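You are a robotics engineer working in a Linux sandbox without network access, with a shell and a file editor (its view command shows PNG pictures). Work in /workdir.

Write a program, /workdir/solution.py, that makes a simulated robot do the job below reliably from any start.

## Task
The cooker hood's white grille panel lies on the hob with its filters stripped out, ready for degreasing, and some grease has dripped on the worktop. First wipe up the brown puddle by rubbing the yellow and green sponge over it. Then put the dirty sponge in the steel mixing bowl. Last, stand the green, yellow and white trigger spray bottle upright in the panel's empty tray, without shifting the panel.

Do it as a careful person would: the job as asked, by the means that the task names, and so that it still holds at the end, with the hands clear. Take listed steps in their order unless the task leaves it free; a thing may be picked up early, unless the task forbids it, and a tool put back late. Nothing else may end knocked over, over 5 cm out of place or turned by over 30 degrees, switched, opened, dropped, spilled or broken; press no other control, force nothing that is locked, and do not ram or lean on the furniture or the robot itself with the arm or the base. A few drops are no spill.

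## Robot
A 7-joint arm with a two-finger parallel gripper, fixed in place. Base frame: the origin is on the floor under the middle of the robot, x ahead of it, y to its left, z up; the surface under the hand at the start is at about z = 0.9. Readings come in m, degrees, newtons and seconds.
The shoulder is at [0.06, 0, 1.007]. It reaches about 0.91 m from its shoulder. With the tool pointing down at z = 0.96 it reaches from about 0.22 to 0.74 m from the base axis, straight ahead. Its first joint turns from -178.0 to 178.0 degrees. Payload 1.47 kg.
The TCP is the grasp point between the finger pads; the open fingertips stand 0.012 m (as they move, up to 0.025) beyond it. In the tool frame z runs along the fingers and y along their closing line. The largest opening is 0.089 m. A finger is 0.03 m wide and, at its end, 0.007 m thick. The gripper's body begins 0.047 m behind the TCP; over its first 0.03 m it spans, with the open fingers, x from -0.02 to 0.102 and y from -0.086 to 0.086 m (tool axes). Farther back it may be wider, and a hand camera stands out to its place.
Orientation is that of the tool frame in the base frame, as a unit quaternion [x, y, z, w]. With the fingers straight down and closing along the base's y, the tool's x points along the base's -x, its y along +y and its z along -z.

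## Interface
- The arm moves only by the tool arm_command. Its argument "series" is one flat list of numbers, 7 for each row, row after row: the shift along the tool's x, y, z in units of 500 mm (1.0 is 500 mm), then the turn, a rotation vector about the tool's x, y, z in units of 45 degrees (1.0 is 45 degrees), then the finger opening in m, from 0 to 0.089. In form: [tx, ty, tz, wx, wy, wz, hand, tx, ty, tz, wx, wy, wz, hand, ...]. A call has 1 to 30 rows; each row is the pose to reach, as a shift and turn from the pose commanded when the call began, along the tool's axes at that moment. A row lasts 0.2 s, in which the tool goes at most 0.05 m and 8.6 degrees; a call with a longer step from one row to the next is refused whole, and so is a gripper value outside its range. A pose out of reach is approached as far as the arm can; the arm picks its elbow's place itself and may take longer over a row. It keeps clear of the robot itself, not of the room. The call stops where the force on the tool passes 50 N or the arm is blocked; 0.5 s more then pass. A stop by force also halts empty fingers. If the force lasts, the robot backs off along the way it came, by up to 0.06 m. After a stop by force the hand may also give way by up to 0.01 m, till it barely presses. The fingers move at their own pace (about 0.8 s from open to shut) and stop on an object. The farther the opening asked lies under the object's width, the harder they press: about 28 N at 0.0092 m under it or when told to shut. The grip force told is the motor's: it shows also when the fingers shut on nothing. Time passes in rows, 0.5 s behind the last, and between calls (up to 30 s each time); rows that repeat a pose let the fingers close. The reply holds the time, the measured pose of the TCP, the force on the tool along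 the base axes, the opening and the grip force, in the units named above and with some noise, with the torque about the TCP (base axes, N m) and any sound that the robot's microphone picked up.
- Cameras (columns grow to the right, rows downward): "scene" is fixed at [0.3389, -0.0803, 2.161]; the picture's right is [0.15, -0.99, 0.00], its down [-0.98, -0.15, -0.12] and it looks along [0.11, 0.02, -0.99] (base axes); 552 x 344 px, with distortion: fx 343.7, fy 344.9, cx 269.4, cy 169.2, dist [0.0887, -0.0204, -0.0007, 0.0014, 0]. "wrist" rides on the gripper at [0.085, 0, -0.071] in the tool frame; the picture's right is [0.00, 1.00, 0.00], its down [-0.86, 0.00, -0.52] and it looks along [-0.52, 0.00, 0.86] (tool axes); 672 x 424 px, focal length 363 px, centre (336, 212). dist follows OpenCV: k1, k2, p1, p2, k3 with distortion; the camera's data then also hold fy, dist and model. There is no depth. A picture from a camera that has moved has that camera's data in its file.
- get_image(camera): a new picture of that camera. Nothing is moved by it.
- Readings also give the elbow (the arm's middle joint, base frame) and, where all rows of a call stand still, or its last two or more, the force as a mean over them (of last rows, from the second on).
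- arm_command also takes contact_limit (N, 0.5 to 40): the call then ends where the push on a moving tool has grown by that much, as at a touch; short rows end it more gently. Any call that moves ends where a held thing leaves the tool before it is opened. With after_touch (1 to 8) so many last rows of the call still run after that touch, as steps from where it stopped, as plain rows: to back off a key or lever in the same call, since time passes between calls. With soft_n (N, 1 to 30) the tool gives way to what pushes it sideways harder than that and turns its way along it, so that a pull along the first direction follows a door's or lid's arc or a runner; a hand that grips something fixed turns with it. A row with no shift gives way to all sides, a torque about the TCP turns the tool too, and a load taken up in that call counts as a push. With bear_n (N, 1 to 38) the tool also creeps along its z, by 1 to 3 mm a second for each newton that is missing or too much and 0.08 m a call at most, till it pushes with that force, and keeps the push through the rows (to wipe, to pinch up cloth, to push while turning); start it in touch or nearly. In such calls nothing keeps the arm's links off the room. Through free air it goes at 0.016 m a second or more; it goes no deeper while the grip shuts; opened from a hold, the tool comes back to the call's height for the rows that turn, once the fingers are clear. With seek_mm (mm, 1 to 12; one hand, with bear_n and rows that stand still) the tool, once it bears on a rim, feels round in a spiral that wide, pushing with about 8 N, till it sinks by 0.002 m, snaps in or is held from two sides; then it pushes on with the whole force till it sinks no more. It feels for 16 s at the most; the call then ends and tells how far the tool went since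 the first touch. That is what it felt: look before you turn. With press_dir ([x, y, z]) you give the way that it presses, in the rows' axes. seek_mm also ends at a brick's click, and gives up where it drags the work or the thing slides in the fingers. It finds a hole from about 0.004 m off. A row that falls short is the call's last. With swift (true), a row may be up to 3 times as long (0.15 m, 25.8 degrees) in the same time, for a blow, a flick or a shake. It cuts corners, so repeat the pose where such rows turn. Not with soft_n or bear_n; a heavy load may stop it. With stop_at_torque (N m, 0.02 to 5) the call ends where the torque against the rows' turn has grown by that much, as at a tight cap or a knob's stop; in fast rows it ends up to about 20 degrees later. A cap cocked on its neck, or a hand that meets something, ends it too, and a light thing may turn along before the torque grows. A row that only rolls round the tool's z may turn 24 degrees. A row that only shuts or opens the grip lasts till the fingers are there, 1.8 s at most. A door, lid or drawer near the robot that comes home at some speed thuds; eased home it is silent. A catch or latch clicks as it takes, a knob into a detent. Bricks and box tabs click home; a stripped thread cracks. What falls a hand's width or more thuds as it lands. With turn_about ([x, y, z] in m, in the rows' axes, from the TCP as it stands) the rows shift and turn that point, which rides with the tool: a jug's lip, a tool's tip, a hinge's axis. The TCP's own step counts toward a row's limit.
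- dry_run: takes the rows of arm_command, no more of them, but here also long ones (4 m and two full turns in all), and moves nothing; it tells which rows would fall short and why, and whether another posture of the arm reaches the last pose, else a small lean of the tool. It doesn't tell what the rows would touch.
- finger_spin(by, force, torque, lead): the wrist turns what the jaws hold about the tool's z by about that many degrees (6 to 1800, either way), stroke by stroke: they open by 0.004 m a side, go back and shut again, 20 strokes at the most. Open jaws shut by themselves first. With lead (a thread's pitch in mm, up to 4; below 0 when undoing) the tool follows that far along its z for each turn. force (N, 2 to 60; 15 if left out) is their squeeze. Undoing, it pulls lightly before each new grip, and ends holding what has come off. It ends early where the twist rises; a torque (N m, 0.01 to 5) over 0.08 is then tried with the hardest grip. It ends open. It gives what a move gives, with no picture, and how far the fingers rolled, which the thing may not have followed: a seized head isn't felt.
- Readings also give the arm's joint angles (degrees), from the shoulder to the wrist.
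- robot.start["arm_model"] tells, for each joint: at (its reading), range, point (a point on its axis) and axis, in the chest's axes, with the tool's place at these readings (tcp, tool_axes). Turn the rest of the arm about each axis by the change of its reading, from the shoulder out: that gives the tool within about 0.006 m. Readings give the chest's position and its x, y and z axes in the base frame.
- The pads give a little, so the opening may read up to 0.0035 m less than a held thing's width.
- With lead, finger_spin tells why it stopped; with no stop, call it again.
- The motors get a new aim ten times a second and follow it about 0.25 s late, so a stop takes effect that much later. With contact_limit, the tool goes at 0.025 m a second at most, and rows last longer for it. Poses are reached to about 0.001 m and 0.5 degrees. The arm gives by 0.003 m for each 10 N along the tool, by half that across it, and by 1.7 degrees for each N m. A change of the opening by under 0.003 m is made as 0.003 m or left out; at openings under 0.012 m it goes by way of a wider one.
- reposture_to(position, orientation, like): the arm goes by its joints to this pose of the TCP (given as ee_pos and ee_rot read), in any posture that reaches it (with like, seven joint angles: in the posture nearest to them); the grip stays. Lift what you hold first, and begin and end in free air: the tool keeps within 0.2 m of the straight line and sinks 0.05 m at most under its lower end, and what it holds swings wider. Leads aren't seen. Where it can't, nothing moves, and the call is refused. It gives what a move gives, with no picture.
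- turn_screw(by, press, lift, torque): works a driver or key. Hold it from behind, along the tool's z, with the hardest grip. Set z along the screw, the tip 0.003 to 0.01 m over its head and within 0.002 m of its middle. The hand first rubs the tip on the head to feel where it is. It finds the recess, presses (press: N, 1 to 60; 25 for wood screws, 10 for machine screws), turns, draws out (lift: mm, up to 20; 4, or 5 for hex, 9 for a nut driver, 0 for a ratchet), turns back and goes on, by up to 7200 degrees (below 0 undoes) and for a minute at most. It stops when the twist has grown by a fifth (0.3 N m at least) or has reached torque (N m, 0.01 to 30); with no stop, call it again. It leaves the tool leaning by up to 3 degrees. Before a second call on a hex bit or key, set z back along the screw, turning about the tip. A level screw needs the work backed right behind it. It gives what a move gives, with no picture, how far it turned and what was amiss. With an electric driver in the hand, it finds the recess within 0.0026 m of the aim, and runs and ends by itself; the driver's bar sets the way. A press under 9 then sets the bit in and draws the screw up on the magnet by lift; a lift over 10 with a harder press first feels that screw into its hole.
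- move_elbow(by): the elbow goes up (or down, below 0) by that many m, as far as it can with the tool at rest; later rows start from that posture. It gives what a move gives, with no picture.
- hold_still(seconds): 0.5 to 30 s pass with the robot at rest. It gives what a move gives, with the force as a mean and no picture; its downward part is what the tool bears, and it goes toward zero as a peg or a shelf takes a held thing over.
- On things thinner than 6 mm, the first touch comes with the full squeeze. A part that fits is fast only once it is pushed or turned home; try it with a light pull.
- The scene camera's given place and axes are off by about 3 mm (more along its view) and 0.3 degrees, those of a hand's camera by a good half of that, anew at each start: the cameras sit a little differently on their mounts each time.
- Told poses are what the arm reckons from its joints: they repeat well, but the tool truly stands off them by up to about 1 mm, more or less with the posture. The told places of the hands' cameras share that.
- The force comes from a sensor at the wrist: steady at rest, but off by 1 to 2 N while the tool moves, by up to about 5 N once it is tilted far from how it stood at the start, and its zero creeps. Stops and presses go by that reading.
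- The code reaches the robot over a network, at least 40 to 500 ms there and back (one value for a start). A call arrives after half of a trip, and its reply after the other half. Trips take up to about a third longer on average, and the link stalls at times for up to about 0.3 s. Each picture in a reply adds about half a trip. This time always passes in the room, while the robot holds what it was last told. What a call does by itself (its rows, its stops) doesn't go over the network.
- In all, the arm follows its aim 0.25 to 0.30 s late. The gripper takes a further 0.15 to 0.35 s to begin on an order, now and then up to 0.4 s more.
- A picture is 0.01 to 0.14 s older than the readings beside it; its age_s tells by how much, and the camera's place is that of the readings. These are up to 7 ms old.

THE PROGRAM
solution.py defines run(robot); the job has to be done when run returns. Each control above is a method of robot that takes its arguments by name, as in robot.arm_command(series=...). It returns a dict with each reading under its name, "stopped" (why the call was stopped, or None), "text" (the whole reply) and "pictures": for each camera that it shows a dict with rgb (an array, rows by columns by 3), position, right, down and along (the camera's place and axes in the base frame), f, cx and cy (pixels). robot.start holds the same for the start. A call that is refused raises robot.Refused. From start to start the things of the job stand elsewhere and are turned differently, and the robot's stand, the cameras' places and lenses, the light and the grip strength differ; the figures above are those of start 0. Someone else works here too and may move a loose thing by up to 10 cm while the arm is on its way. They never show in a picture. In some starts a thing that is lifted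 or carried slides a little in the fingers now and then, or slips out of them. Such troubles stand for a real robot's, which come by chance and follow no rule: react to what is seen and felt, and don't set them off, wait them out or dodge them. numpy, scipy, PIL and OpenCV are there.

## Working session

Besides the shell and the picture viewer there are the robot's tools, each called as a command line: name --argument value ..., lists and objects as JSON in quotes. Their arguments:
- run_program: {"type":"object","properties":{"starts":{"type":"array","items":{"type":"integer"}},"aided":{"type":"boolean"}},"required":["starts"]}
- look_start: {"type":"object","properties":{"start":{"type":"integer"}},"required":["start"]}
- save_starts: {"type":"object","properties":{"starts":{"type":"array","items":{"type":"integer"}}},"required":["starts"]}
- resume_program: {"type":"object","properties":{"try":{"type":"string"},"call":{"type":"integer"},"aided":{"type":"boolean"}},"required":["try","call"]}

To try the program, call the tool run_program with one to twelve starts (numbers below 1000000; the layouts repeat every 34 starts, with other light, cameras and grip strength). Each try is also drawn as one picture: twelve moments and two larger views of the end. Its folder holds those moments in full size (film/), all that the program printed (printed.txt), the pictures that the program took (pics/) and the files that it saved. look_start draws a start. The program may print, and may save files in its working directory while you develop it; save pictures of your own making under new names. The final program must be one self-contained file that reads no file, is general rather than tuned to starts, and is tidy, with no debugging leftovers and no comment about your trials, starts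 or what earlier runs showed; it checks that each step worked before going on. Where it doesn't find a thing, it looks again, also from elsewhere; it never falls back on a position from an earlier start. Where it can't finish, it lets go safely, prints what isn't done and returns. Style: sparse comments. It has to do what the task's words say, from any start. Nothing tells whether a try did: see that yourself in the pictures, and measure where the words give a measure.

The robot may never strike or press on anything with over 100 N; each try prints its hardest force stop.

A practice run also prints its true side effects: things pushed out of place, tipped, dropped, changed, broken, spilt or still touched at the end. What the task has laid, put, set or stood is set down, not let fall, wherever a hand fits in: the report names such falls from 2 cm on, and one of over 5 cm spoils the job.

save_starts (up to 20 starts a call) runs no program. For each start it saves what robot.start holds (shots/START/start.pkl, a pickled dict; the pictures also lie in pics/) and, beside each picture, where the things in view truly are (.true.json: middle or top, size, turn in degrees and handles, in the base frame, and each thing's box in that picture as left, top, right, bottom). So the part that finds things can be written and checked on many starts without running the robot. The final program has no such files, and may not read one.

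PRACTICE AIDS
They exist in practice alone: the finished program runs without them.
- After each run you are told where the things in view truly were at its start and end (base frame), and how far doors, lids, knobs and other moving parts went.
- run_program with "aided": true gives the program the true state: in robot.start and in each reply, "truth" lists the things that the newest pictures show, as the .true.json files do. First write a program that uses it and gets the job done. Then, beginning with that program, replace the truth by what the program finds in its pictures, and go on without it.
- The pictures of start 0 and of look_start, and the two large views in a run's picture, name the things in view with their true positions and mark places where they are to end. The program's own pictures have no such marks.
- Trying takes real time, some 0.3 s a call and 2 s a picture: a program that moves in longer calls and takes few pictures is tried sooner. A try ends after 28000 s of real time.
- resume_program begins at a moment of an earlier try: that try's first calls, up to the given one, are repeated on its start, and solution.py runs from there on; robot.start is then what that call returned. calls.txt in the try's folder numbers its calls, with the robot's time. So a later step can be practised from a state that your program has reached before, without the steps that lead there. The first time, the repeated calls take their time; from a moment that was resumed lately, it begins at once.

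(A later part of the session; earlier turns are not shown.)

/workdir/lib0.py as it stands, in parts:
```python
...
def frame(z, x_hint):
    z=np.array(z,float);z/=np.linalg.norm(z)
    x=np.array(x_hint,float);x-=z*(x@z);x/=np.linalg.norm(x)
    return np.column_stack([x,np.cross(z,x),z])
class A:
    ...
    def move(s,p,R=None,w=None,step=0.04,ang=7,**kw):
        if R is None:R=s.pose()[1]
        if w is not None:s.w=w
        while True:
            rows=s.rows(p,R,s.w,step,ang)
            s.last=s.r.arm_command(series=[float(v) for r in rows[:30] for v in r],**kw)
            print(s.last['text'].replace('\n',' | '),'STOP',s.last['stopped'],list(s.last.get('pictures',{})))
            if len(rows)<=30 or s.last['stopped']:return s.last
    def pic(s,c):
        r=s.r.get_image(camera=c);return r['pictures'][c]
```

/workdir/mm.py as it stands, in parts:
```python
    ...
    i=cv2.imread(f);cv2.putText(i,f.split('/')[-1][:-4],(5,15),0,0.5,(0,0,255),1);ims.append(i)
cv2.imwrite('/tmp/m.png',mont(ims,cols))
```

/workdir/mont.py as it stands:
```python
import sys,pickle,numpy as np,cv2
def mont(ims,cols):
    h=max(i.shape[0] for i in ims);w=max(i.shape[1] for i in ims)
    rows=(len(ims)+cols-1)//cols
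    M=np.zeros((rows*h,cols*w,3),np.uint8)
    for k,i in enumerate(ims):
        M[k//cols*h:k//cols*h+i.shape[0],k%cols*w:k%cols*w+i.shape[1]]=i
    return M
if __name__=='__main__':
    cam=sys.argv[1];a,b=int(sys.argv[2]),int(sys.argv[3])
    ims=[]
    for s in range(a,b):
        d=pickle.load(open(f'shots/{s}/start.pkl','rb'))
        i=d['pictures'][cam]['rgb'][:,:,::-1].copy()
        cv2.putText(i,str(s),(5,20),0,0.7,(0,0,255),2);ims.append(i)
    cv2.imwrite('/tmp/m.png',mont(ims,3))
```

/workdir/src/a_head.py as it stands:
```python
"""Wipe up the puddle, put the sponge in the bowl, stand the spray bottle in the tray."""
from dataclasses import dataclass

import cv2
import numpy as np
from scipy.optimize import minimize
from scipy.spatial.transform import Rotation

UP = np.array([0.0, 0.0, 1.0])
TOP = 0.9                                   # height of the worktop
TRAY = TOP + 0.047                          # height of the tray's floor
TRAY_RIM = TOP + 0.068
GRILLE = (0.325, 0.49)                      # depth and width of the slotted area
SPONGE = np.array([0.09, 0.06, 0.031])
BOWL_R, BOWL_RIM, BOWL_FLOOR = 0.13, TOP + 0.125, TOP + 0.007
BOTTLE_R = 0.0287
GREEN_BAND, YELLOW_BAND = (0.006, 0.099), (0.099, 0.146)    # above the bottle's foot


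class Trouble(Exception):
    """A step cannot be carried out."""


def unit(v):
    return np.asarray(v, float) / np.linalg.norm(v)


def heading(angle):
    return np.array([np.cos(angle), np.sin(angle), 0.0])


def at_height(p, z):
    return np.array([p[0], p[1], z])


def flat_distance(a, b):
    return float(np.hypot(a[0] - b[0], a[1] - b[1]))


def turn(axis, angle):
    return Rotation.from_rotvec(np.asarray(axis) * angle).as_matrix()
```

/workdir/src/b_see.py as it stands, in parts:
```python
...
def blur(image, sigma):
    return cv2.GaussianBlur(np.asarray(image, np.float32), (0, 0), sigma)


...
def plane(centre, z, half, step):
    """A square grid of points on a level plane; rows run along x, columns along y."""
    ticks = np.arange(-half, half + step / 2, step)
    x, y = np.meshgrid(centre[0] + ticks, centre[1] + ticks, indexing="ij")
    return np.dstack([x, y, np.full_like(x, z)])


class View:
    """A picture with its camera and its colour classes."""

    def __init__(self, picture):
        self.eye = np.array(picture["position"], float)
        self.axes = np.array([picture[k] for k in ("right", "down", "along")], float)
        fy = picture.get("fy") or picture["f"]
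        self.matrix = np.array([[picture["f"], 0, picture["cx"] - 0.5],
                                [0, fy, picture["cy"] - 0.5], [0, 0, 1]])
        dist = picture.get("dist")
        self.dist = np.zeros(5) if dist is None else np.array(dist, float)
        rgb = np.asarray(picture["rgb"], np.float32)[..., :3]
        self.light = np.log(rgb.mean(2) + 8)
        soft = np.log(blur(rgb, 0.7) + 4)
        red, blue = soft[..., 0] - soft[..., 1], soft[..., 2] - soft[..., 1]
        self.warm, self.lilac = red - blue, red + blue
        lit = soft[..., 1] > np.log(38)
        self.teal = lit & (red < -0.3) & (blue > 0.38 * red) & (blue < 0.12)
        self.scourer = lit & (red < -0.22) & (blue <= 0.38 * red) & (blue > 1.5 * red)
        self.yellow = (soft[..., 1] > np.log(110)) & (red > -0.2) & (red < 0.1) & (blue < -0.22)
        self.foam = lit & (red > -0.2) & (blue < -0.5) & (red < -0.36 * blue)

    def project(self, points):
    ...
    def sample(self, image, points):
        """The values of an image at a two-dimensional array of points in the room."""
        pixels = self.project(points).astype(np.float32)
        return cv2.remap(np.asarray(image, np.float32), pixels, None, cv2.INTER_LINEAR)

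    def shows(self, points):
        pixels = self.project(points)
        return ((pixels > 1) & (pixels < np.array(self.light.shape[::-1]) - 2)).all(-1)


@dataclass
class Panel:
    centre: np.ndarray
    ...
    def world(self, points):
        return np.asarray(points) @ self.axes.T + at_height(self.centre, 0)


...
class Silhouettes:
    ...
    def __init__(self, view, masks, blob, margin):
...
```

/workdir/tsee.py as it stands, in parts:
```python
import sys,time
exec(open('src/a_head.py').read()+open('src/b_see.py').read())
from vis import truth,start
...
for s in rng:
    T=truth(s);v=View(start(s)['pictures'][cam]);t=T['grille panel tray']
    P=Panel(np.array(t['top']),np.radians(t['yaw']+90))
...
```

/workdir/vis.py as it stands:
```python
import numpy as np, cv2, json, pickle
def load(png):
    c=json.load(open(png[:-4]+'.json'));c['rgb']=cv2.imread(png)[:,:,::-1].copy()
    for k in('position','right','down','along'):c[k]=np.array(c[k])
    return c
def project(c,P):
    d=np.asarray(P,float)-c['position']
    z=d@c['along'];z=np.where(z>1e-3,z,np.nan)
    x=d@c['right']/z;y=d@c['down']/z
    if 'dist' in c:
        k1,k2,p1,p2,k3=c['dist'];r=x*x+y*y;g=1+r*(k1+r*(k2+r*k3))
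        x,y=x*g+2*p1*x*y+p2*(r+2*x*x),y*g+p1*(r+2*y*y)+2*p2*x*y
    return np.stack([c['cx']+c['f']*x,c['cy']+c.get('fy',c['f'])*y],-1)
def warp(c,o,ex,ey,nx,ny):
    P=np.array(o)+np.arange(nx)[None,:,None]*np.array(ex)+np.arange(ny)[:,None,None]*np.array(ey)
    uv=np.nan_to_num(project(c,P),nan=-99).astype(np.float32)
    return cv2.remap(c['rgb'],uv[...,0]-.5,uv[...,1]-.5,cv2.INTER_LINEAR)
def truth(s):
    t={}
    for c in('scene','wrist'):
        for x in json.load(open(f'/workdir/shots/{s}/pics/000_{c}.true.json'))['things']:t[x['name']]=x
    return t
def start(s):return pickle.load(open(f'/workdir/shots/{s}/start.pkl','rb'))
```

run_program --starts '[9]' --aided true

```text
start 9: the program ran to its end; ended at 20 s after 19 calls; force stops 0; side effects: sponge was laid on the spill, not wiped over it; picture: runs/007_start9/film.png
truly, at the start (base frame, m): sponge middle [0.39, 0.278, 0.916]; steel mixing bowl middle [0.432, -0.27, 0.962], turned -172.0 degrees; degreaser spray bottle middle [0.804, -0.407, 1.019], turned 99.0 degrees; grille panel tray top [0.81, 0.0, 0.947], turned -90.0 degrees
truly, at the end (base frame, m): sponge middle [0.39, 0.278, 0.916]; steel mixing bowl middle [0.432, -0.27, 0.962], turned -172.0 degrees; degreaser spray bottle middle [0.804, -0.407, 1.019], turned 99.0 degrees; grille panel tray top [0.81, 0.0, 0.947], turned -90.0 degrees; front left knob middle [0.665, -0.262, 0.92], turned to 0.0 degrees (shut 0.0, open 170.0); spray trigger middle [0.808, -0.431, 1.105], turned to -0.0 degrees (shut 0.0, open 20.0); front right knob middle [0.743, -0.262, 0.92], turned to 0.0 degrees (shut 0.0, open 170.0); back left knob middle [0.821, -0.262, 0.92], turned to 0.0 degrees (shut 0.0, open 170.0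); small burner cap middle [0.735, -0.078, 0.924], turned -90.0 degrees; kitchen door middle [0.756, -0.647, 0.988], turned to 90.0 degrees (shut 0.0, open 90.0); back right knob middle [0.899, -0.262, 0.92], turned to 0.0 degrees (shut 0.0, open 170.0); right pan support middle [0.848, -0.083, 0.925], turned -90.0 degrees
truly, parts that move: front left knob turns from 0 (shut) to 170 (open) degrees: 0 at the start, 0 to 0 on the way, 0 at the end; front right knob turns from 0 (shut) to 170 (open) degrees: 0 at the start, 0 to 0 on the way, 0 at the end; oven mode dial turns from 0 (shut) to 270 (open) degrees: 0 at the start, 0 to 0 on the way, 0 at the end; back left knob turns from 0 (shut) to 170 (open) degrees: 0 at the start, 0 to 0 on the way, 0 at the end; kitchen door turns from 0 (shut) to 90 (open) degrees: 90 at the start, 90 to 90 on the way, 90 at the end; back right knob turns from 0 (shut) to 170 (open) degrees: 0 at the start, 0 to 0 on the way, 0 at the end; spray trigger turns from 0 (shut) to 20 (open) degrees: -0 at the start, -0 to -0 on the way, -0 at the end
 axes: [[1.0, 0.0, 0.0], [0.0, 1.0, 0.0], [0.0, 0.0, 1.0]] STOP None []
time_s: 11.1 | ee_pos: [0.3991, -0.3486, 1.5162] | ee_rot: [0.527, -0.467, 0.628, 0.331] | contact_force: [0.4, -0.8, -0.5] | moment: [-0.07, -0.04, -0.02] | gripper_width: 0.0888 | gripper_force: 0.1 | joint angles: [-16.2, 18.3, -8.8, 22.8, 128.3, -63.5, -133.4] | elbow: [0.1928, -0.0471, 1.2689] | out of reach, approached as far as the arm can: row 3 (row 3: the arm is stretched; short by 0.005 m and 7.0 degrees) | joints allow a turn about the tool's z of: [300.0, -50.0] | chest position: [0.0001, 0.0001, 1.007] | chest axes: [[1.0, 0.0, 0.0], [0.0, 1.0, 0.0], [0.0, 0.0, 1.0]] STOP None []
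time_s: 13.3 | ee_pos: [0.3986, -0.3506, 1.2994] | ee_rot: [0.581, -0.401, 0.582, 0.404] | contact_force: [0.4, -0.2, -0.5] | moment: [-0.06, -0.04, -0.06] | gripper_width: 0.0888 | gripper_force: 0.0 | joint angles: [7.6, -14.6, -20.7, 121.6, 73.8, -60.4, -69.5] | elbow: [0.0358, -0.022, 1.303] | joints allow a turn about the tool's z of: [250.0, -100.0] | chest position: [0.0001, 0.0001, 1.007] | chest axes: [[1.0, 0.0, 0.0], [0.0, 1.0, 0.0], [0.0, 0.0, 1.0]] STOP None []
time_s: 15.4 | ee_pos: [0.4993, -0.0501, 1.0994] | ee_rot: [0.87, 0.001, 0.492, 0.0] | contact_force: [0.5, -0.6, -0.3] | moment: [0.05, 0.01, 0.06] | gripper_width: 0.0888 | gripper_force: 0.1 | joint angles: [1.2, -39.2, -5.1, 158.3, 20.7, 2.0, -24.9] | elbow: [-0.0839, -0.0081, 1.2669] | chest position: [0.0001, 0.0001, 1.007] | chest axes: [[1.0, 0.0, 0.0], [0.0, 1.0, 0.0], [0.0, 0.0, 1.0]]
time_s: 17.3 | ee_pos: [0.5002, -0.05, 1.1003] | ee_rot: [0.928, -0.221, 0.292, 0.069] | contact_force: [0.6, -0.2, -0.6] | moment: [0.01, 0.03, 0.0] | gripper_width: 0.0888 | gripper_force: 0.1 | joint angles: [-36.3, -35.3, 28.9, 136.5, 7.8, 41.8, 15.4] | elbow: [-0.031, 0.0991, 1.2728] | joints allow a turn about the tool's z of: [200.0, -230.0] | chest position: [0.0001, 0.0001, 1.007] | chest axes: [[1.0, 0.0, 0.0], [0.0, 1.0, 0.0], [0.0, 0.0, 1.0]] STOP None []
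time_s: 20.2 | ee_pos: [0.5513, -0.3295, 1.1406] | ee_rot: [0.771, 0.184, 0.594, -0.141] | contact_force: [0.1, -0.9, -0.3] | moment: [0.06, -0.02, 0.12] | gripper_width: 0.0888 | gripper_force: 0.1 | joint angles: [63.0, -24.9, -105.2, 104.0, 58.3, 58.8, -103.7] | elbow: [0.044, -0.1439, 1.2671] | joints allow a turn about the tool's z of: [280.0, -140.0] | chest position: [0.0001, -0.0, 1.007] | chest axes: [[1.0, 0.0, 0.0], [0.0, 1.0, 0.0], [0.0, 0.0, 1.0]] STOP None []
```

```bash
cd /workdir; ls runs/007_start9/pics | grep png | tr '\n' ' '; grep -o 'ee_pos: [^|]*| ee_rot: [^|]*|\|joint angles: [^|]*' runs/007_start9/printed.txt | paste - - | head -8; python3 - <<'E'
from vis import *
import re,glob
from scipy.spatial.transform import Rotation as Rot
L=[l for l in open('runs/007_start9/printed.txt') if 'ee_pos' in l]
def pose(i):
    return np.array(eval(re.search(r'ee_pos: (\[.*?\])',L[i])[1])),Rot.from_quat(eval(re.search(r'ee_rot: (\[.*?\])',L[i])[1])).as_matrix()
S=sorted(glob.glob('runs/007_start9/pics/*scene.png'))[1:]
ims=[]
for f,i,ax in zip(S[1:],(2,5,6),(1,1,0)):
    p,R=pose(i);c=load(f);e=R[:,ax];z=R[:,2];r=.0006
    w=warp(c,p-e*.15+z*.05,e*r,-z*r,500,700)[:,:,::-1].copy()
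    for k in np.arange(-.14,.15,.02):
        x=int((k+.15)/r);cv2.line(w,(x,0),(x,250),(0,0,255) if abs(k)>1e-6 else (0,255,0));cv2.putText(w,'%d'%round(k*100),(x,12),0,.35,(0,255,255))
    for k in np.arange(.04,-.37,-.02):
        y=int((.05-k)/r);cv2.line(w,(0,y),(250,y),(0,0,255) if abs(k)>1e-6 else (0,255,0));cv2.putText(w,'%d'%round(k*100),(0,y),0,.35,(0,255,255))
    ims.append(w)
cv2.imwrite('/tmp/m.png',np.hstack(ims))
E
```

```text
000_scene.png 000_wrist.png 002_scene.png 005_scene.png 009_scene.png 010_wrist.png 012_scene.png 015_wrist.png 018_wrist.png 020_wrist.png ee_pos: [0.3998, -0.3501, 1.4502] | ee_rot: [0.581, -0.404, 0.581, 0.403] |	joint angles: [1.4, -4.8, -16.0, 77.6, 100.4, -56.5, -110.5] 
ee_pos: [0.4006, -0.3503, 1.5128] | ee_rot: [0.581, -0.402, 0.58, 0.405] |	joint angles: [-14.6, 16.7, -10.9, 26.8, 127.9, -62.5, -145.3] 
ee_pos: [0.4002, -0.35, 1.5133] | ee_rot: [0.581, -0.403, 0.581, 0.404] |	joint angles: [-14.5, 16.6, -11.0, 26.9, 127.9, -62.5, -145.2] 
ee_pos: [0.4002, -0.35, 1.5133] | ee_rot: [0.581, -0.403, 0.581, 0.404] |	joint angles: [-14.5, 16.6, -11.0, 26.9, 127.9, -62.5, -145.2] 
ee_pos: [0.4002, -0.35, 1.5133] | ee_rot: [0.581, -0.403, 0.581, 0.404] |	joint angles: [-14.5, 16.6, -11.0, 26.9, 127.9, -62.5, -145.2] 
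ee_pos: [0.4002, -0.35, 1.5133] | ee_rot: [0.581, -0.403, 0.581, 0.404] |	joint angles: [-14.5, 16.6, -11.0, 26.9, 127.9, -62.5, -145.2] 
ee_pos: [0.3991, -0.3486, 1.5162] | ee_rot: [0.527, -0.467, 0.628, 0.331] |	joint angles: [-16.2, 18.3, -8.8, 22.8, 128.3, -63.5, -133.4] 
ee_pos: [0.3986, -0.3506, 1.2994] | ee_rot: [0.581, -0.401, 0.582, 0.404] |	joint angles: [7.6, -14.6, -20.7, 121.6, 73.8, -60.4, -69.5] 
```

View /tmp/m.png

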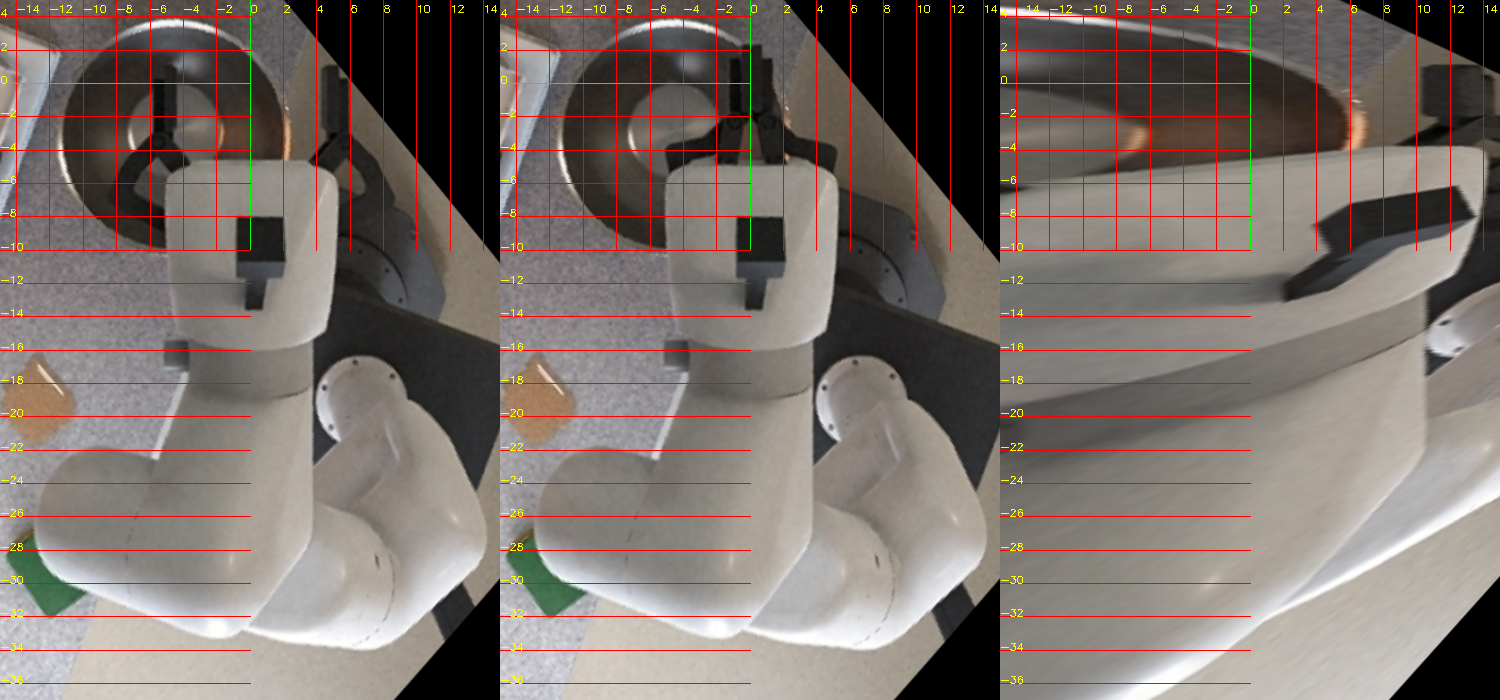

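```bash
cd /workdir; sed -i "s/^            print(s.last\['text'\].*/            s.show()/" lib0.py; cat >> lib0.py <<'E'
    def show(s):
        l=s.last;print('t',l['time_s'],'ee_pos:',l['ee_pos'],'ee_rot:',l['ee_rot'],'F',l['contact_force'],'M',l['moment'],'w',l['gripper_width'],l['gripper_force'],'q',l['joint angles'],l['stopped'] or '',{k:v for k,v in l.items() if k not in s.r.start and k not in('truth','pictures') and 'allow' not in k})
    def rp(s,p,R,like=None):
        kw={} if like is None else dict(like=like)
        s.last=s.r.reposture_to(position=list(map(float,p)),orientation=list(map(float,Rot.from_matrix(R).as_quat())),**kw);s.show()
    def grip(s,w,n=1):
        s.w=w;s.last=s.r.arm_command(series=[0,0,0,0,0,0,w]*n);s.show()
E
cat lib0.py > solution.py
cat >> solution.py <<'E'
def run(robot):
    a=A(robot)
    T={t['name']:t for t in robot.start['truth']}
    u=np.array([0.0,-1,0])
    a.rp([0.42,-0.40,1.4],frame(u,[1,0,0]))
    a.pic('scene')
    s=T['sponge'];c=np.array(s['corners']);d=max([c[1]-c[0],c[2]-c[1]],key=np.linalg.norm);d[2]=0
    if d[1]<0:d=-d
    R=frame([0,0,-1],d);p=np.array(s['centre'])
    a.rp([p[0],p[1],1.1],R);a.pic('wrist')
    a.move([p[0],p[1],0.98]);a.pic('wrist')
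    a.move([p[0],p[1],0.932],contact_limit=5);a.pic('wrist')
    a.grip(0.055);a.grip(0.05);a.grip(0.045);a.pic('wrist');a.grip(0.04);a.pic('wrist')
    a.move([p[0],p[1],1.0]);a.pic('wrist')
    R=frame([0,0,-1],[0,1,0])
    a.move([0.475,0.2,0.95],R);a.pic('wrist')
    a.move([0.475,0.2,0.92],contact_limit=3)
    rows=[]
    for k in range(1,13):rows+=[-0.015*k/0.5,0,0,0,0,0,a.w]
    a.last=robot.arm_command(series=rows,bear_n=5);a.show();a.pic('wrist')
    a.move([0.475,0.1,1.1]);a.pic('wrist');a.pic('scene')
E
```

```text
(no output)
```

run_program --starts '[9]' --aided true

```text
start 9: the program ran to its end; ended at 44 s after 24 calls; force stops 0; side effects: sponge is still touched; picture: runs/008_start9/film.png
truly, at the start (base frame, m): sponge middle [0.39, 0.278, 0.916]; steel mixing bowl middle [0.432, -0.27, 0.962], turned -172.0 degrees; degreaser spray bottle middle [0.804, -0.407, 1.019], turned 99.0 degrees; grille panel tray top [0.81, 0.0, 0.947], turned -90.0 degrees
truly, at the end (base frame, m): sponge middle [0.474, 0.102, 1.075]; steel mixing bowl middle [0.432, -0.27, 0.962], turned -172.0 degrees; degreaser spray bottle middle [0.804, -0.407, 1.019], turned 99.0 degrees; grille panel tray top [0.81, 0.0, 0.947], turned -90.0 degrees; large burner cap middle [0.735, 0.135, 0.924], turned -90.0 degrees; oven mode dial middle [0.297, 0.142, 0.806], turned to 0.0 degrees (shut 0.0, open 270.0); small burner cap middle [0.735, -0.078, 0.924], turned -90.0 degrees; left pan support middle [0.85, 0.134, 0.925], turned -90.0 degrees; hood grille panel middle [0.832, 0.0, 0.998], turned -90.0 degrees; right pan support middle [0.848, -0.083, 0.925], turned -90.0 degrees; front left knob middle [0.665, -0.262, 0.92],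 turned to 0.0 degrees (shut 0.0, open 170.0)
truly, parts that move: oven mode dial turns from 0 (shut) to 270 (open) degrees: 0 at the start, 0 to 0 on the way, 0 at the end; top drawer unit drawer slides from 0 (shut) to 475 (open) mm: 0 at the start, 0 to 0 on the way, 0 at the end; front left knob turns from 0 (shut) to 170 (open) degrees: 0 at the start, 0 to 0 on the way, 0 at the end; front right knob turns from 0 (shut) to 170 (open) degrees: 0 at the start, 0 to 0 on the way, 0 at the end; oven door turns from 0 (shut) to 88 (open) degrees: -0 at the start, -0 to -0 on the way, -0 at the end; back left knob turns from 0 (shut) to 170 (open) degrees: 0 at the start, 0 to 0 on the way, 0 at the end
 0.0] w 0.0888 0.1 q [100.8, -15.8, -52.0, 104.3, -12.2, 85.6, -94.8]  {}
t 22.3 ee_pos: [0.3907, 0.2779, 0.9795] ee_rot: [0.297, 0.955, 0.0, -0.002] F [0.0, -0.2, 0.0] M [0.03, 0.01, 0.0] w 0.0888 0.1 q [101.1, -14.4, -56.8, 122.8, -12.9, 65.8, -95.0]  {}
t 25.0 ee_pos: [0.3906, 0.2778, 0.9321] ee_rot: [0.297, 0.955, 0.0, -0.002] F [0.4, -0.3, 0.2] M [0.03, 0.06, 0.0] w 0.0888 0.0 q [101.4, -9.8, -59.4, 128.2, -9.8, 57.2, -97.9]  {}
t 26.5 ee_pos: [0.3908, 0.2778, 0.9329] ee_rot: [0.297, 0.955, 0.001, -0.001] F [0.4, 0.0, 2.5] M [0.02, 0.04, 0.0] w 0.0567 4.4 q [101.4, -9.9, -59.4, 128.1, -9.8, 57.3, -97.8]  {'mean force': [0.31, -0.18, 1.32]}
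t 28.6 ee_pos: [0.3905, 0.2776, 0.9335] ee_rot: [0.297, 0.955, 0.002, -0.001] F [0.3, 0.0, 3.5] M [0.01, 0.05, 0.0] w 0.0517 6.5 q [101.3, -10.1, -59.2, 128.2, -10.0, 57.3, -97.7]  {'mean force': [0.25, 0.05, 3.24]}
t 30.7 ee_pos: [0.3905, 0.2773, 0.9337] ee_rot: [0.296, 0.955, 0.003, -0.001] F [0.1, 0.1, 4.3] M [0.03, 0.03, 0.0] w 0.0473 7.6 q [101.1, -10.3, -59.1, 128.3, -10.3, 57.2, -97.5]  {'mean force': [0.12, 0.02, 4.05]}
t 32.7 ee_pos: [0.3907, 0.2774, 0.9345] ee_rot: [0.296, 0.955, 0.0, -0.001] F [0.4, 0.4, 4.2] M [0.01, 0.06, 0.0] w 0.0428 8.7 q [101.2, -10.0, -59.2, 127.9, -10.0, 57.7, -97.7]  {'mean force': [0.22, 0.07, 4.4]}
t 34.6 ee_pos: [0.3897, 0.278, 0.9976] ee_rot: [0.296, 0.955, 0.001, 0.0] F [0.4, -0.3, 0.1] M [0.04, 0.06, 0.0] w 0.0416 7.7 q [100.8, -15.7, -55.4, 120.7, -13.7, 68.9, -94.2]  {}
t 36.9 ee_pos: [0.4744, 0.1998, 0.9497] ee_rot: [0.707, 0.707, -0.001, 0.0] F [-0.1, -0.3, -0.3] M [0.02, -0.02, 0.0] w 0.0416 8.0 q [87.9, -1.4, -61.8, 120.6, -1.3, 60.2, -63.3]  {}
t 38.6 ee_pos: [0.475, 0.1999, 0.9394] ee_rot: [0.706, 0.708, -0.001, 0.0] F [0.4, -0.6, 1.0] M [0.07, 0.05, 0.0] w 0.0416 8.3 q [87.4, 0.0, -61.7, 121.6, 0.0, 58.4, -64.4] stopped in row 1: the force on the tool changed by as much as was asked; the commanded pose now lies on the row's line, as far along as the tool got {'stopped in row 1': "the force on the tool changed by as much as was asked; the commanded pose now lies on the row's line, as far along as the tool got"}
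t 41.6 ee_pos: [0.4747, 0.0207, 0.9345] ee_rot: [0.708, 0.706, 0.002, -0.001] F [0.4, 1.5, 4.0] M [0.1, 0.1, -0.01] w 0.042 8.9 q [70.0, -19.1, -63.1, 130.9, -19.6, 59.4, -71.4]  {}
t 43.5 ee_pos: [0.4743, 0.1012, 1.098] ee_rot: [0.708, 0.706, 0.0, 0.0] F [0.1, -0.3, -0.3] M [0.05, 0.02, 0.0] w 0.0416 7.5 q [73.9, -17.1, -50.9, 105.6, -13.3, 85.5, -64.5]  {}
```

```bash
cd /workdir; head -2 runs/008_start9/printed.txt; python3 - <<'E'
from vis import *
from mont import mont
import re,glob
from scipy.spatial.transform import Rotation as Rot
L=[l for l in open('runs/008_start9/printed.txt') if 'ee_pos' in l]
def pose(i):
    return np.array(eval(re.search(r'ee_pos: (\[.*?\])',L[i])[1])),Rot.from_quat(eval(re.search(r'ee_rot: (\[.*?\])',L[i])[1])).as_matrix()
S=sorted(glob.glob('runs/008_start9/pics/*scene.png'))[1:]
p,R=pose(0);c=load(S[0]);e=R[:,0];z=R[:,2];r=.0006
w=warp(c,p-e*.15+z*.05,e*r,-z*r,672,424)[:,:,::-1].copy()
for k in np.arange(-.14,.15,.02):
    x=int((k+.15)/r);cv2.line(w,(x,0),(x,250),(0,0,255) if abs(k)>1e-6 else (0,255,0));cv2.putText(w,'%d'%round(k*100),(x,12),0,.35,(0,255,255))
for k in np.arange(.04,-.37,-.02):
    y=int((.05-k)/r);cv2.line(w,(0,y),(450,y),(0,0,255) if abs(k)>1e-6 else (0,255,0));cv2.putText(w,'%d'%round(k*100),(0,y),0,.35,(0,255,255))
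W=sorted(glob.glob('runs/008_start9/pics/*wrist.png'))[1:]
ims=[w]+[cv2.imread(W[i]) for i in (0,1,2,4,5,6,7,8)]
cv2.imwrite('/tmp/m.png',cv2.resize(mont(ims,3),None,fx=.8,fy=.8,interpolation=cv2.INTER_AREA))
E
```

```text
t 11.7 ee_pos: [0.4215, -0.4004, 1.4018] ee_rot: [0.709, 0.001, -0.003, 0.705] F [0.0, 0.0, -0.3] M [-0.04, -0.01, -0.02] w 0.0888 0.1 q [158.5, -40.2, 9.8, -3.5, -83.9, -76.3, 131.4]  {}
t 20.6 ee_pos: [0.3896, 0.2782, 1.1003] ee_rot: [0.296, 0.955, 0.0, -0.002] F [0.2, -0.4, 0.1] M [0.07, 0.04, 0.0] w 0.0888 0.1 q [100.8, -15.8, -52.0, 104.3, -12.2, 85.6, -94.8]  {}
```

View /tmp/m.png

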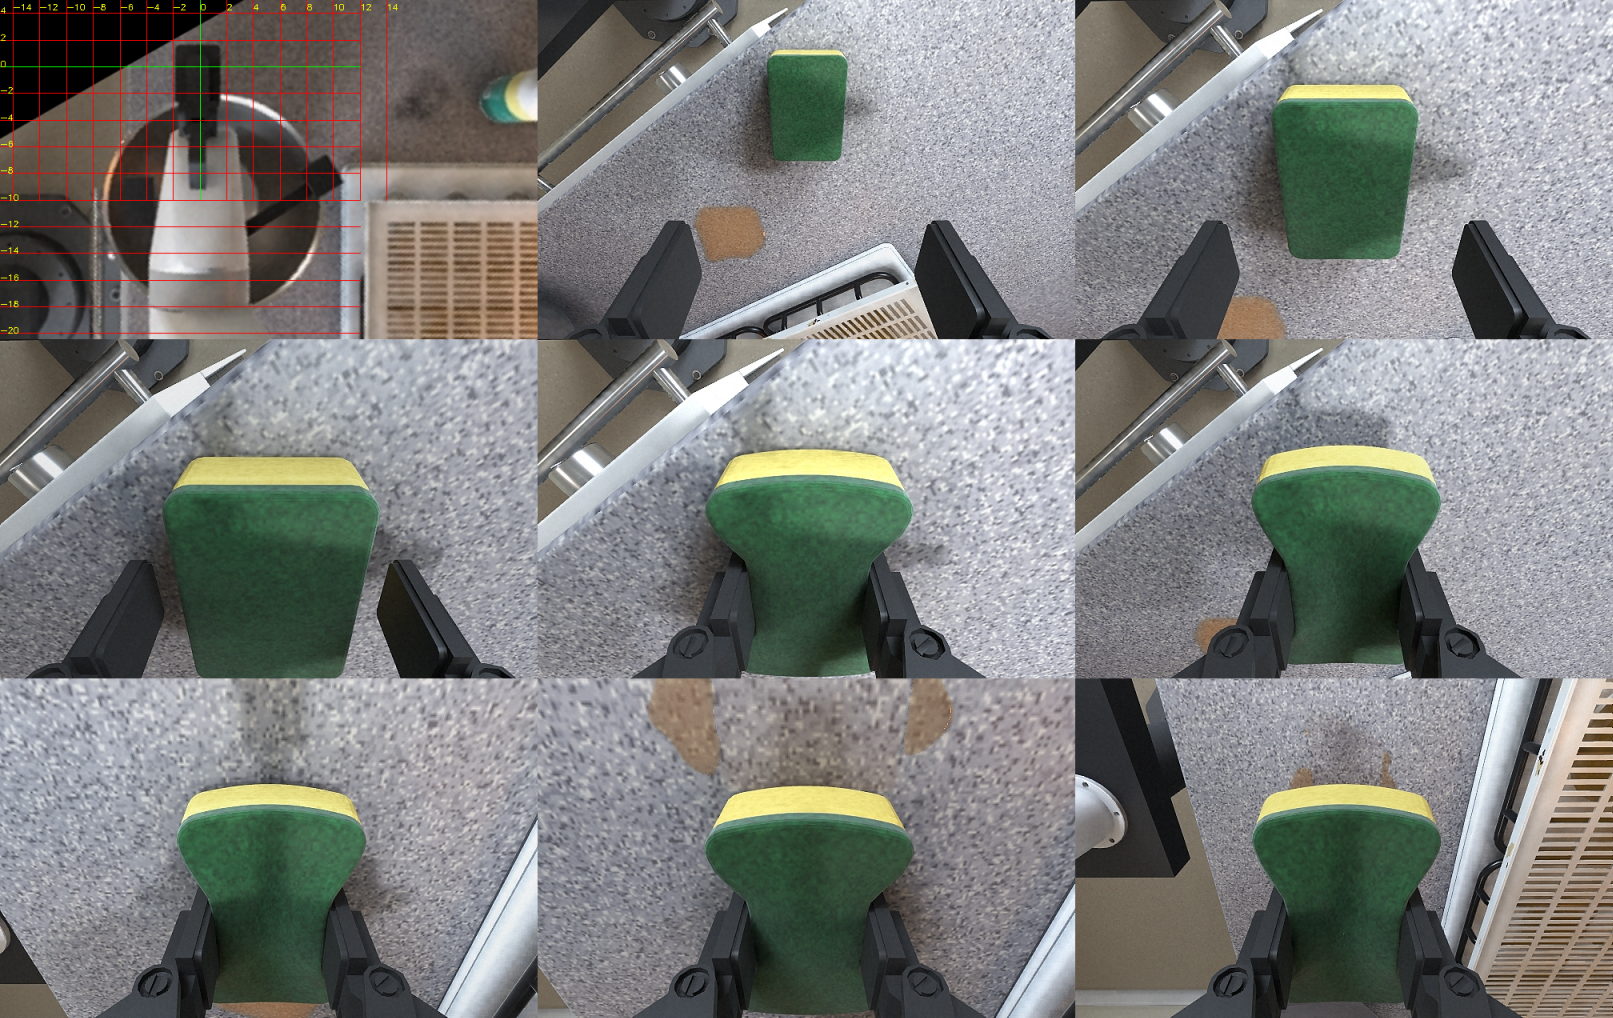

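```bash
cd /workdir; python3 - <<'E'
s=open('src/b_see.py').read()
s=s.replace('''    def __init__(self, picture):
''','''    def __init__(self, picture, cast=(0, 0, 0)):
''')
s=s.replace('''        soft = np.log(blur(rgb, 0.7) + 4)
''','''        self.soft = soft = np.log(blur(rgb, 0.7) + 4) - np.asarray(cast, np.float32)
''')
s=s.replace('''        self.yellow = (soft[..., 1] > np.log(110)) & (red > -0.2) & (red < 0.1) & (blue < -0.22)
''','''        pale = np.interp(rgb[..., 1], (235, 253), (-0.2, -0.09))
        self.yellow = (soft[..., 1] > np.log(110)) & (red > -0.2) & (red < 0.1) & (blue < pale)
''')
s=s.replace('''@dataclass
class Panel:''','''def colour_cast(picture):
    """The camera's tint, judged by the grey things in front of the robot."""
    view = View(picture)
    grid = plane((0.5, 0.05), TOP, 0.3, 0.004)
    colours = view.sample(view.soft, grid)[view.shows(grid)]
    if len(colours) < 1000:
        colours = view.soft.reshape(-1, 3)
    tints = (colours - colours[:, 1:2])[colours[:, 1] > np.median(colours[:, 1])]
    cast = np.zeros(3)
    for reach in (0.25, 0.12, 0.08):
        near = np.linalg.norm(tints - cast, axis=1) < reach
        if near.sum() > 100:
            cast = np.median(tints[near], 0)
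    return cast - (0, 0, 0.02)


@dataclass
class Panel:''')
open('src/b_see.py','w').write(s)
s=open('tsee.py').read()
s=s.replace("v=View(start(s)['pictures'][cam])","pic=start(s)['pictures'][cam];v=View(pic,colour_cast(pic))")
open('tsee.py','w').write(s)
E
python3 tsee.py scene panel,wall,bowl,puddle,sponge,bottle; python3 tsee.py wrist bowl,puddle,sponge
python3 - <<'E'
exec(open('src/a_head.py').read()+open('src/b_see.py').read())
from vis import *
import glob
W=sorted(glob.glob('runs/008_start9/pics/*wrist.png'));cast=colour_cast(load(W[0]));print(cast)
P=Panel(np.array([.81,0,.947]),0);ims=[]
for f in (W[0],W[1],W[-1]):
    v=View(load(f),cast);g=plane((.475,.1),TOP,.12,.001)
    w=blur(v.sample(v.warm,g),2)
    ims.append(np.vstack([v.sample(load(f)['rgb'],g)[::-1,::-1,::-1],cv2.applyColorMap(np.clip((w+.1)*400,0,255).astype(np.uint8),cv2.COLORMAP_JET)[::-1,::-1]]))
    print(w[120,::10].round(2))
cv2.imwrite('/tmp/m.png',np.hstack(ims))
E
```

```text
panel t 0.10 missing [3, 24, 41, 63, 86, 88, 90]
  med [ 6.5 -1.9 -1. ] sd [6.8 5.9 2. ]
  bad [(25, [31, -15, -1]), (45, [-12, -6, -4]), (74, [-2, -20, -2])]
wall t 0.01 missing [74]
  med [1.] sd [5.1]
  bad []
bowl t 0.04 missing []
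  med [-0.6 -0.1] sd [4.2 3.7]
  bad []
puddle t 0.03 missing [3]
  med [ 0.4  1.  -1.1] sd [5.5 5.8 8.1]
  bad [(54, [-1, -5, -20]), (80, [2, 25, -38]), (82, [-20, -5, -35]), (87, [18, 26, -41]), (91, [3, 11, -21])]
sponge t 0.03 missing []
  med [1.  2.7 0.2 0.  5.5] sd [5.2 5.  1.6 4.1 3.7]
  bad [(3, [-7, -8, 6, 29, -12]), (90, [6, -10, 1, 29, -1])]
bottle t 0.03 missing [5, 15, 24, 33, 66, 86, 90]
  med [ 1.6 -2.2  0.  -2.4] sd [4.8 4.8 0.  6.8]
  bad [(22, [-4, -2, 0, -25]), (78, [2, 3, 0, -28])]
bowl t 0.04 missing []
  med [0. 1.] sd [106.2 163.9]
  bad [(4, [234, 375]), (9, [235, 407]), (13, [210, 344]), (14, [230, 322]), (22, [230, 268]), (23, [218, 377]), (25, [439, 128]), (28, [218, 333]), (34, [242, 397]), (39, [183, 423]), (42, [231, 384]), (45, [245, 362]), (54, [231, 405]), (55, [159, 366]), (56, [252, 387]), (61, [230, 435]), (66, [189, 335]), (67, [212, 529]), (68, [220, 435]), (71, [334, 119]), (73, [190, 399]), (76, [220, 430]), (77, [230, 382]), (82, [235, 349]), (84, [195, 239])]
puddle t 0.03 missing [18, 37, 52, 62, 75]
  med [-0.1  1.3  8.1] sd [ 61.2 135.3  11.9]
  bad [(3, [-14, 12, -25]), (17, [-221, -454, 59]), (24, [-187, -484, 42]), (26, [-193, -504, 31]), (60, [-205, -411, 25]), (63, [-219, 450, 20]), (69, [-218, -504, 83]), (72, [-207, -420, 22]), (94, [-208, -386, 27]), (99, [-219, 380, 28])]
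sponge t 0.02 missing [2, 5, 8, 10, 12, 19, 27, 33, 36, 37, 38, 43, 46, 50, 57, 62, 63, 79, 80, 83, 87, 92, 95, 97, 98, 99]
  med [1.4 0.  0.  0.  9.9] sd [ 5.5  6.1 28.1  9.6  6.1]
  bad [(18, [-14, -10, 86, 0, 5]), (24, [17, -1, -76, 0, 2]), (29, [10, -11, -82, 0, -12]), (41, [1, 3, 1, 0, -11]), (42, [-9, -22, 90, 0, 11]), (48, [17, -29, -89, 59, 3]), (52, [-10, -10, 82, 0, 3]), (65, [29, -15, -88, 0, -22]), (75, [8, 10, 5, 0, -12]), (91, [14, -25, -90, 59, -1])]
[-0.00182509  0.          0.01575349]
[ 0.02  0.01  0.02  0.02  0.02  0.02  0.01  0.01  0.16  0.5   0.56  0.6
  0.61  0.62  0.61  0.59  0.53  0.36  0.    0.    0.    0.    0.   -0.
  0.  ]
[-0.09 -0.07 -0.06 -0.06 -0.06 -0.06 -0.05  0.01  0.29  0.53  0.56  0.54
  0.57  0.56  0.56  0.55  0.52  0.24 -0.   -0.    0.    0.01  0.02  0.02
  0.02]
[-0.1  -0.11 -0.09 -0.1  -0.08 -0.08 -0.1  -0.1  -0.13 -0.17  0.59  0.57
  0.06  0.06  0.03  0.03  0.02 -0.   -0.04 -0.04 -0.04 -0.    0.    0.
  0.  ][ WARN:0@0.312] global loadsave.cpp:1063 imwrite_ Unsupported depth image for selected encoder is fallbacked to CV_8U.
```

View /tmp/m.png

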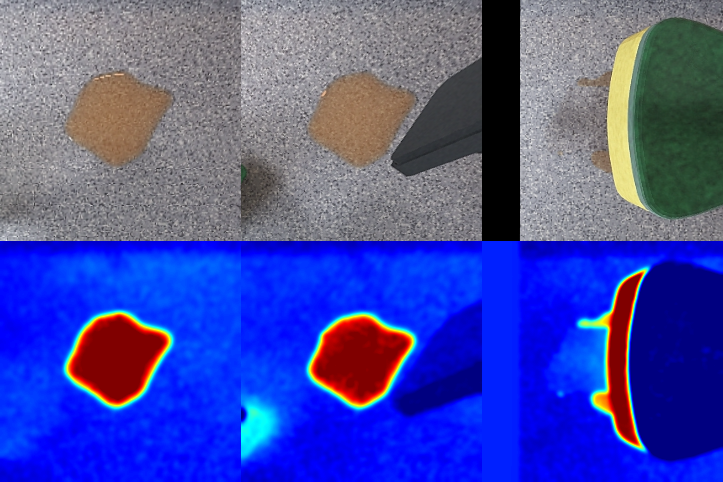

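```bash
cd /workdir; python3 - <<'E'
exec(open('src/a_head.py').read()+open('src/b_see.py').read())
from vis import *
c=load('runs/003_start0/pics/013_wrist.png');c2=load('runs/007_start9/pics/018_wrist.png');c3=load('runs/007_start9/pics/020_wrist.png')
v=View(c);P=Panel(np.array([.76,0,.947]),0)
f=np.arange(-.22,.25,.001);l=np.arange(-.3,.3,.001)
F,L=np.meshgrid(f,l,indexing='ij');g=P.world(np.dstack([F,L,0*F+TRAY]))
w=v.sample(c['rgb'],g);li=v.sample(v.light,g)
def edges(p,x,th):
    b=p<th;return x[1:][b[1:]!=b[:-1]].round(3)
p=li[:,230:370].std(1);print('rows',edges(p,f,.1))
p=blur(np.abs(li-blur(li,6)),1)[90:250].mean(0);print('cols',edges(p,l,.06))
# triangulate rim corners
def tri(obs):
    A=np.zeros((3,3));b=np.zeros(3)
    for c,uv in obs:
        d=unit(c['along']+c['right']*(uv[0]-c['cx'])/c['f']+c['down']*(uv[1]-c['cy'])/c['f']);M=np.eye(3)-np.outer(d,d);A+=M;b+=M@c['position']
    return np.linalg.solve(A,b)
ims=[w[::-1,::-1,::-1].astype(np.uint8)]
for c in (c2,c3):
    im=c['rgb'][:,:,::-1].copy();v=View(c)
    for z,col in((.947,(255,0,0)),(.96,(0,255,0)),(.97,(0,0,255))):
        pts=np.array([[.81-.188,y,z] for y in np.linspace(.27,-.27,28)]+[[.81+x,-.27,z] for x in np.linspace(-.188,.19,20)])
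        for u in v.project(pts):cv2.circle(im,tuple(np.round(u).astype(int)),1,col,-1)
    ims.append(im)
from mont import mont
cv2.imwrite('/tmp/m.png',mont(ims,3))
E
```

```text
rows [-0.212 -0.211 -0.208 -0.189 -0.161 -0.127 -0.12  -0.086 -0.079 -0.045
 -0.038 -0.004  0.004  0.037  0.045  0.078  0.086  0.118  0.127  0.158
  0.217]
cols [-0.289 -0.264 -0.247  0.251  0.271  0.284]
```

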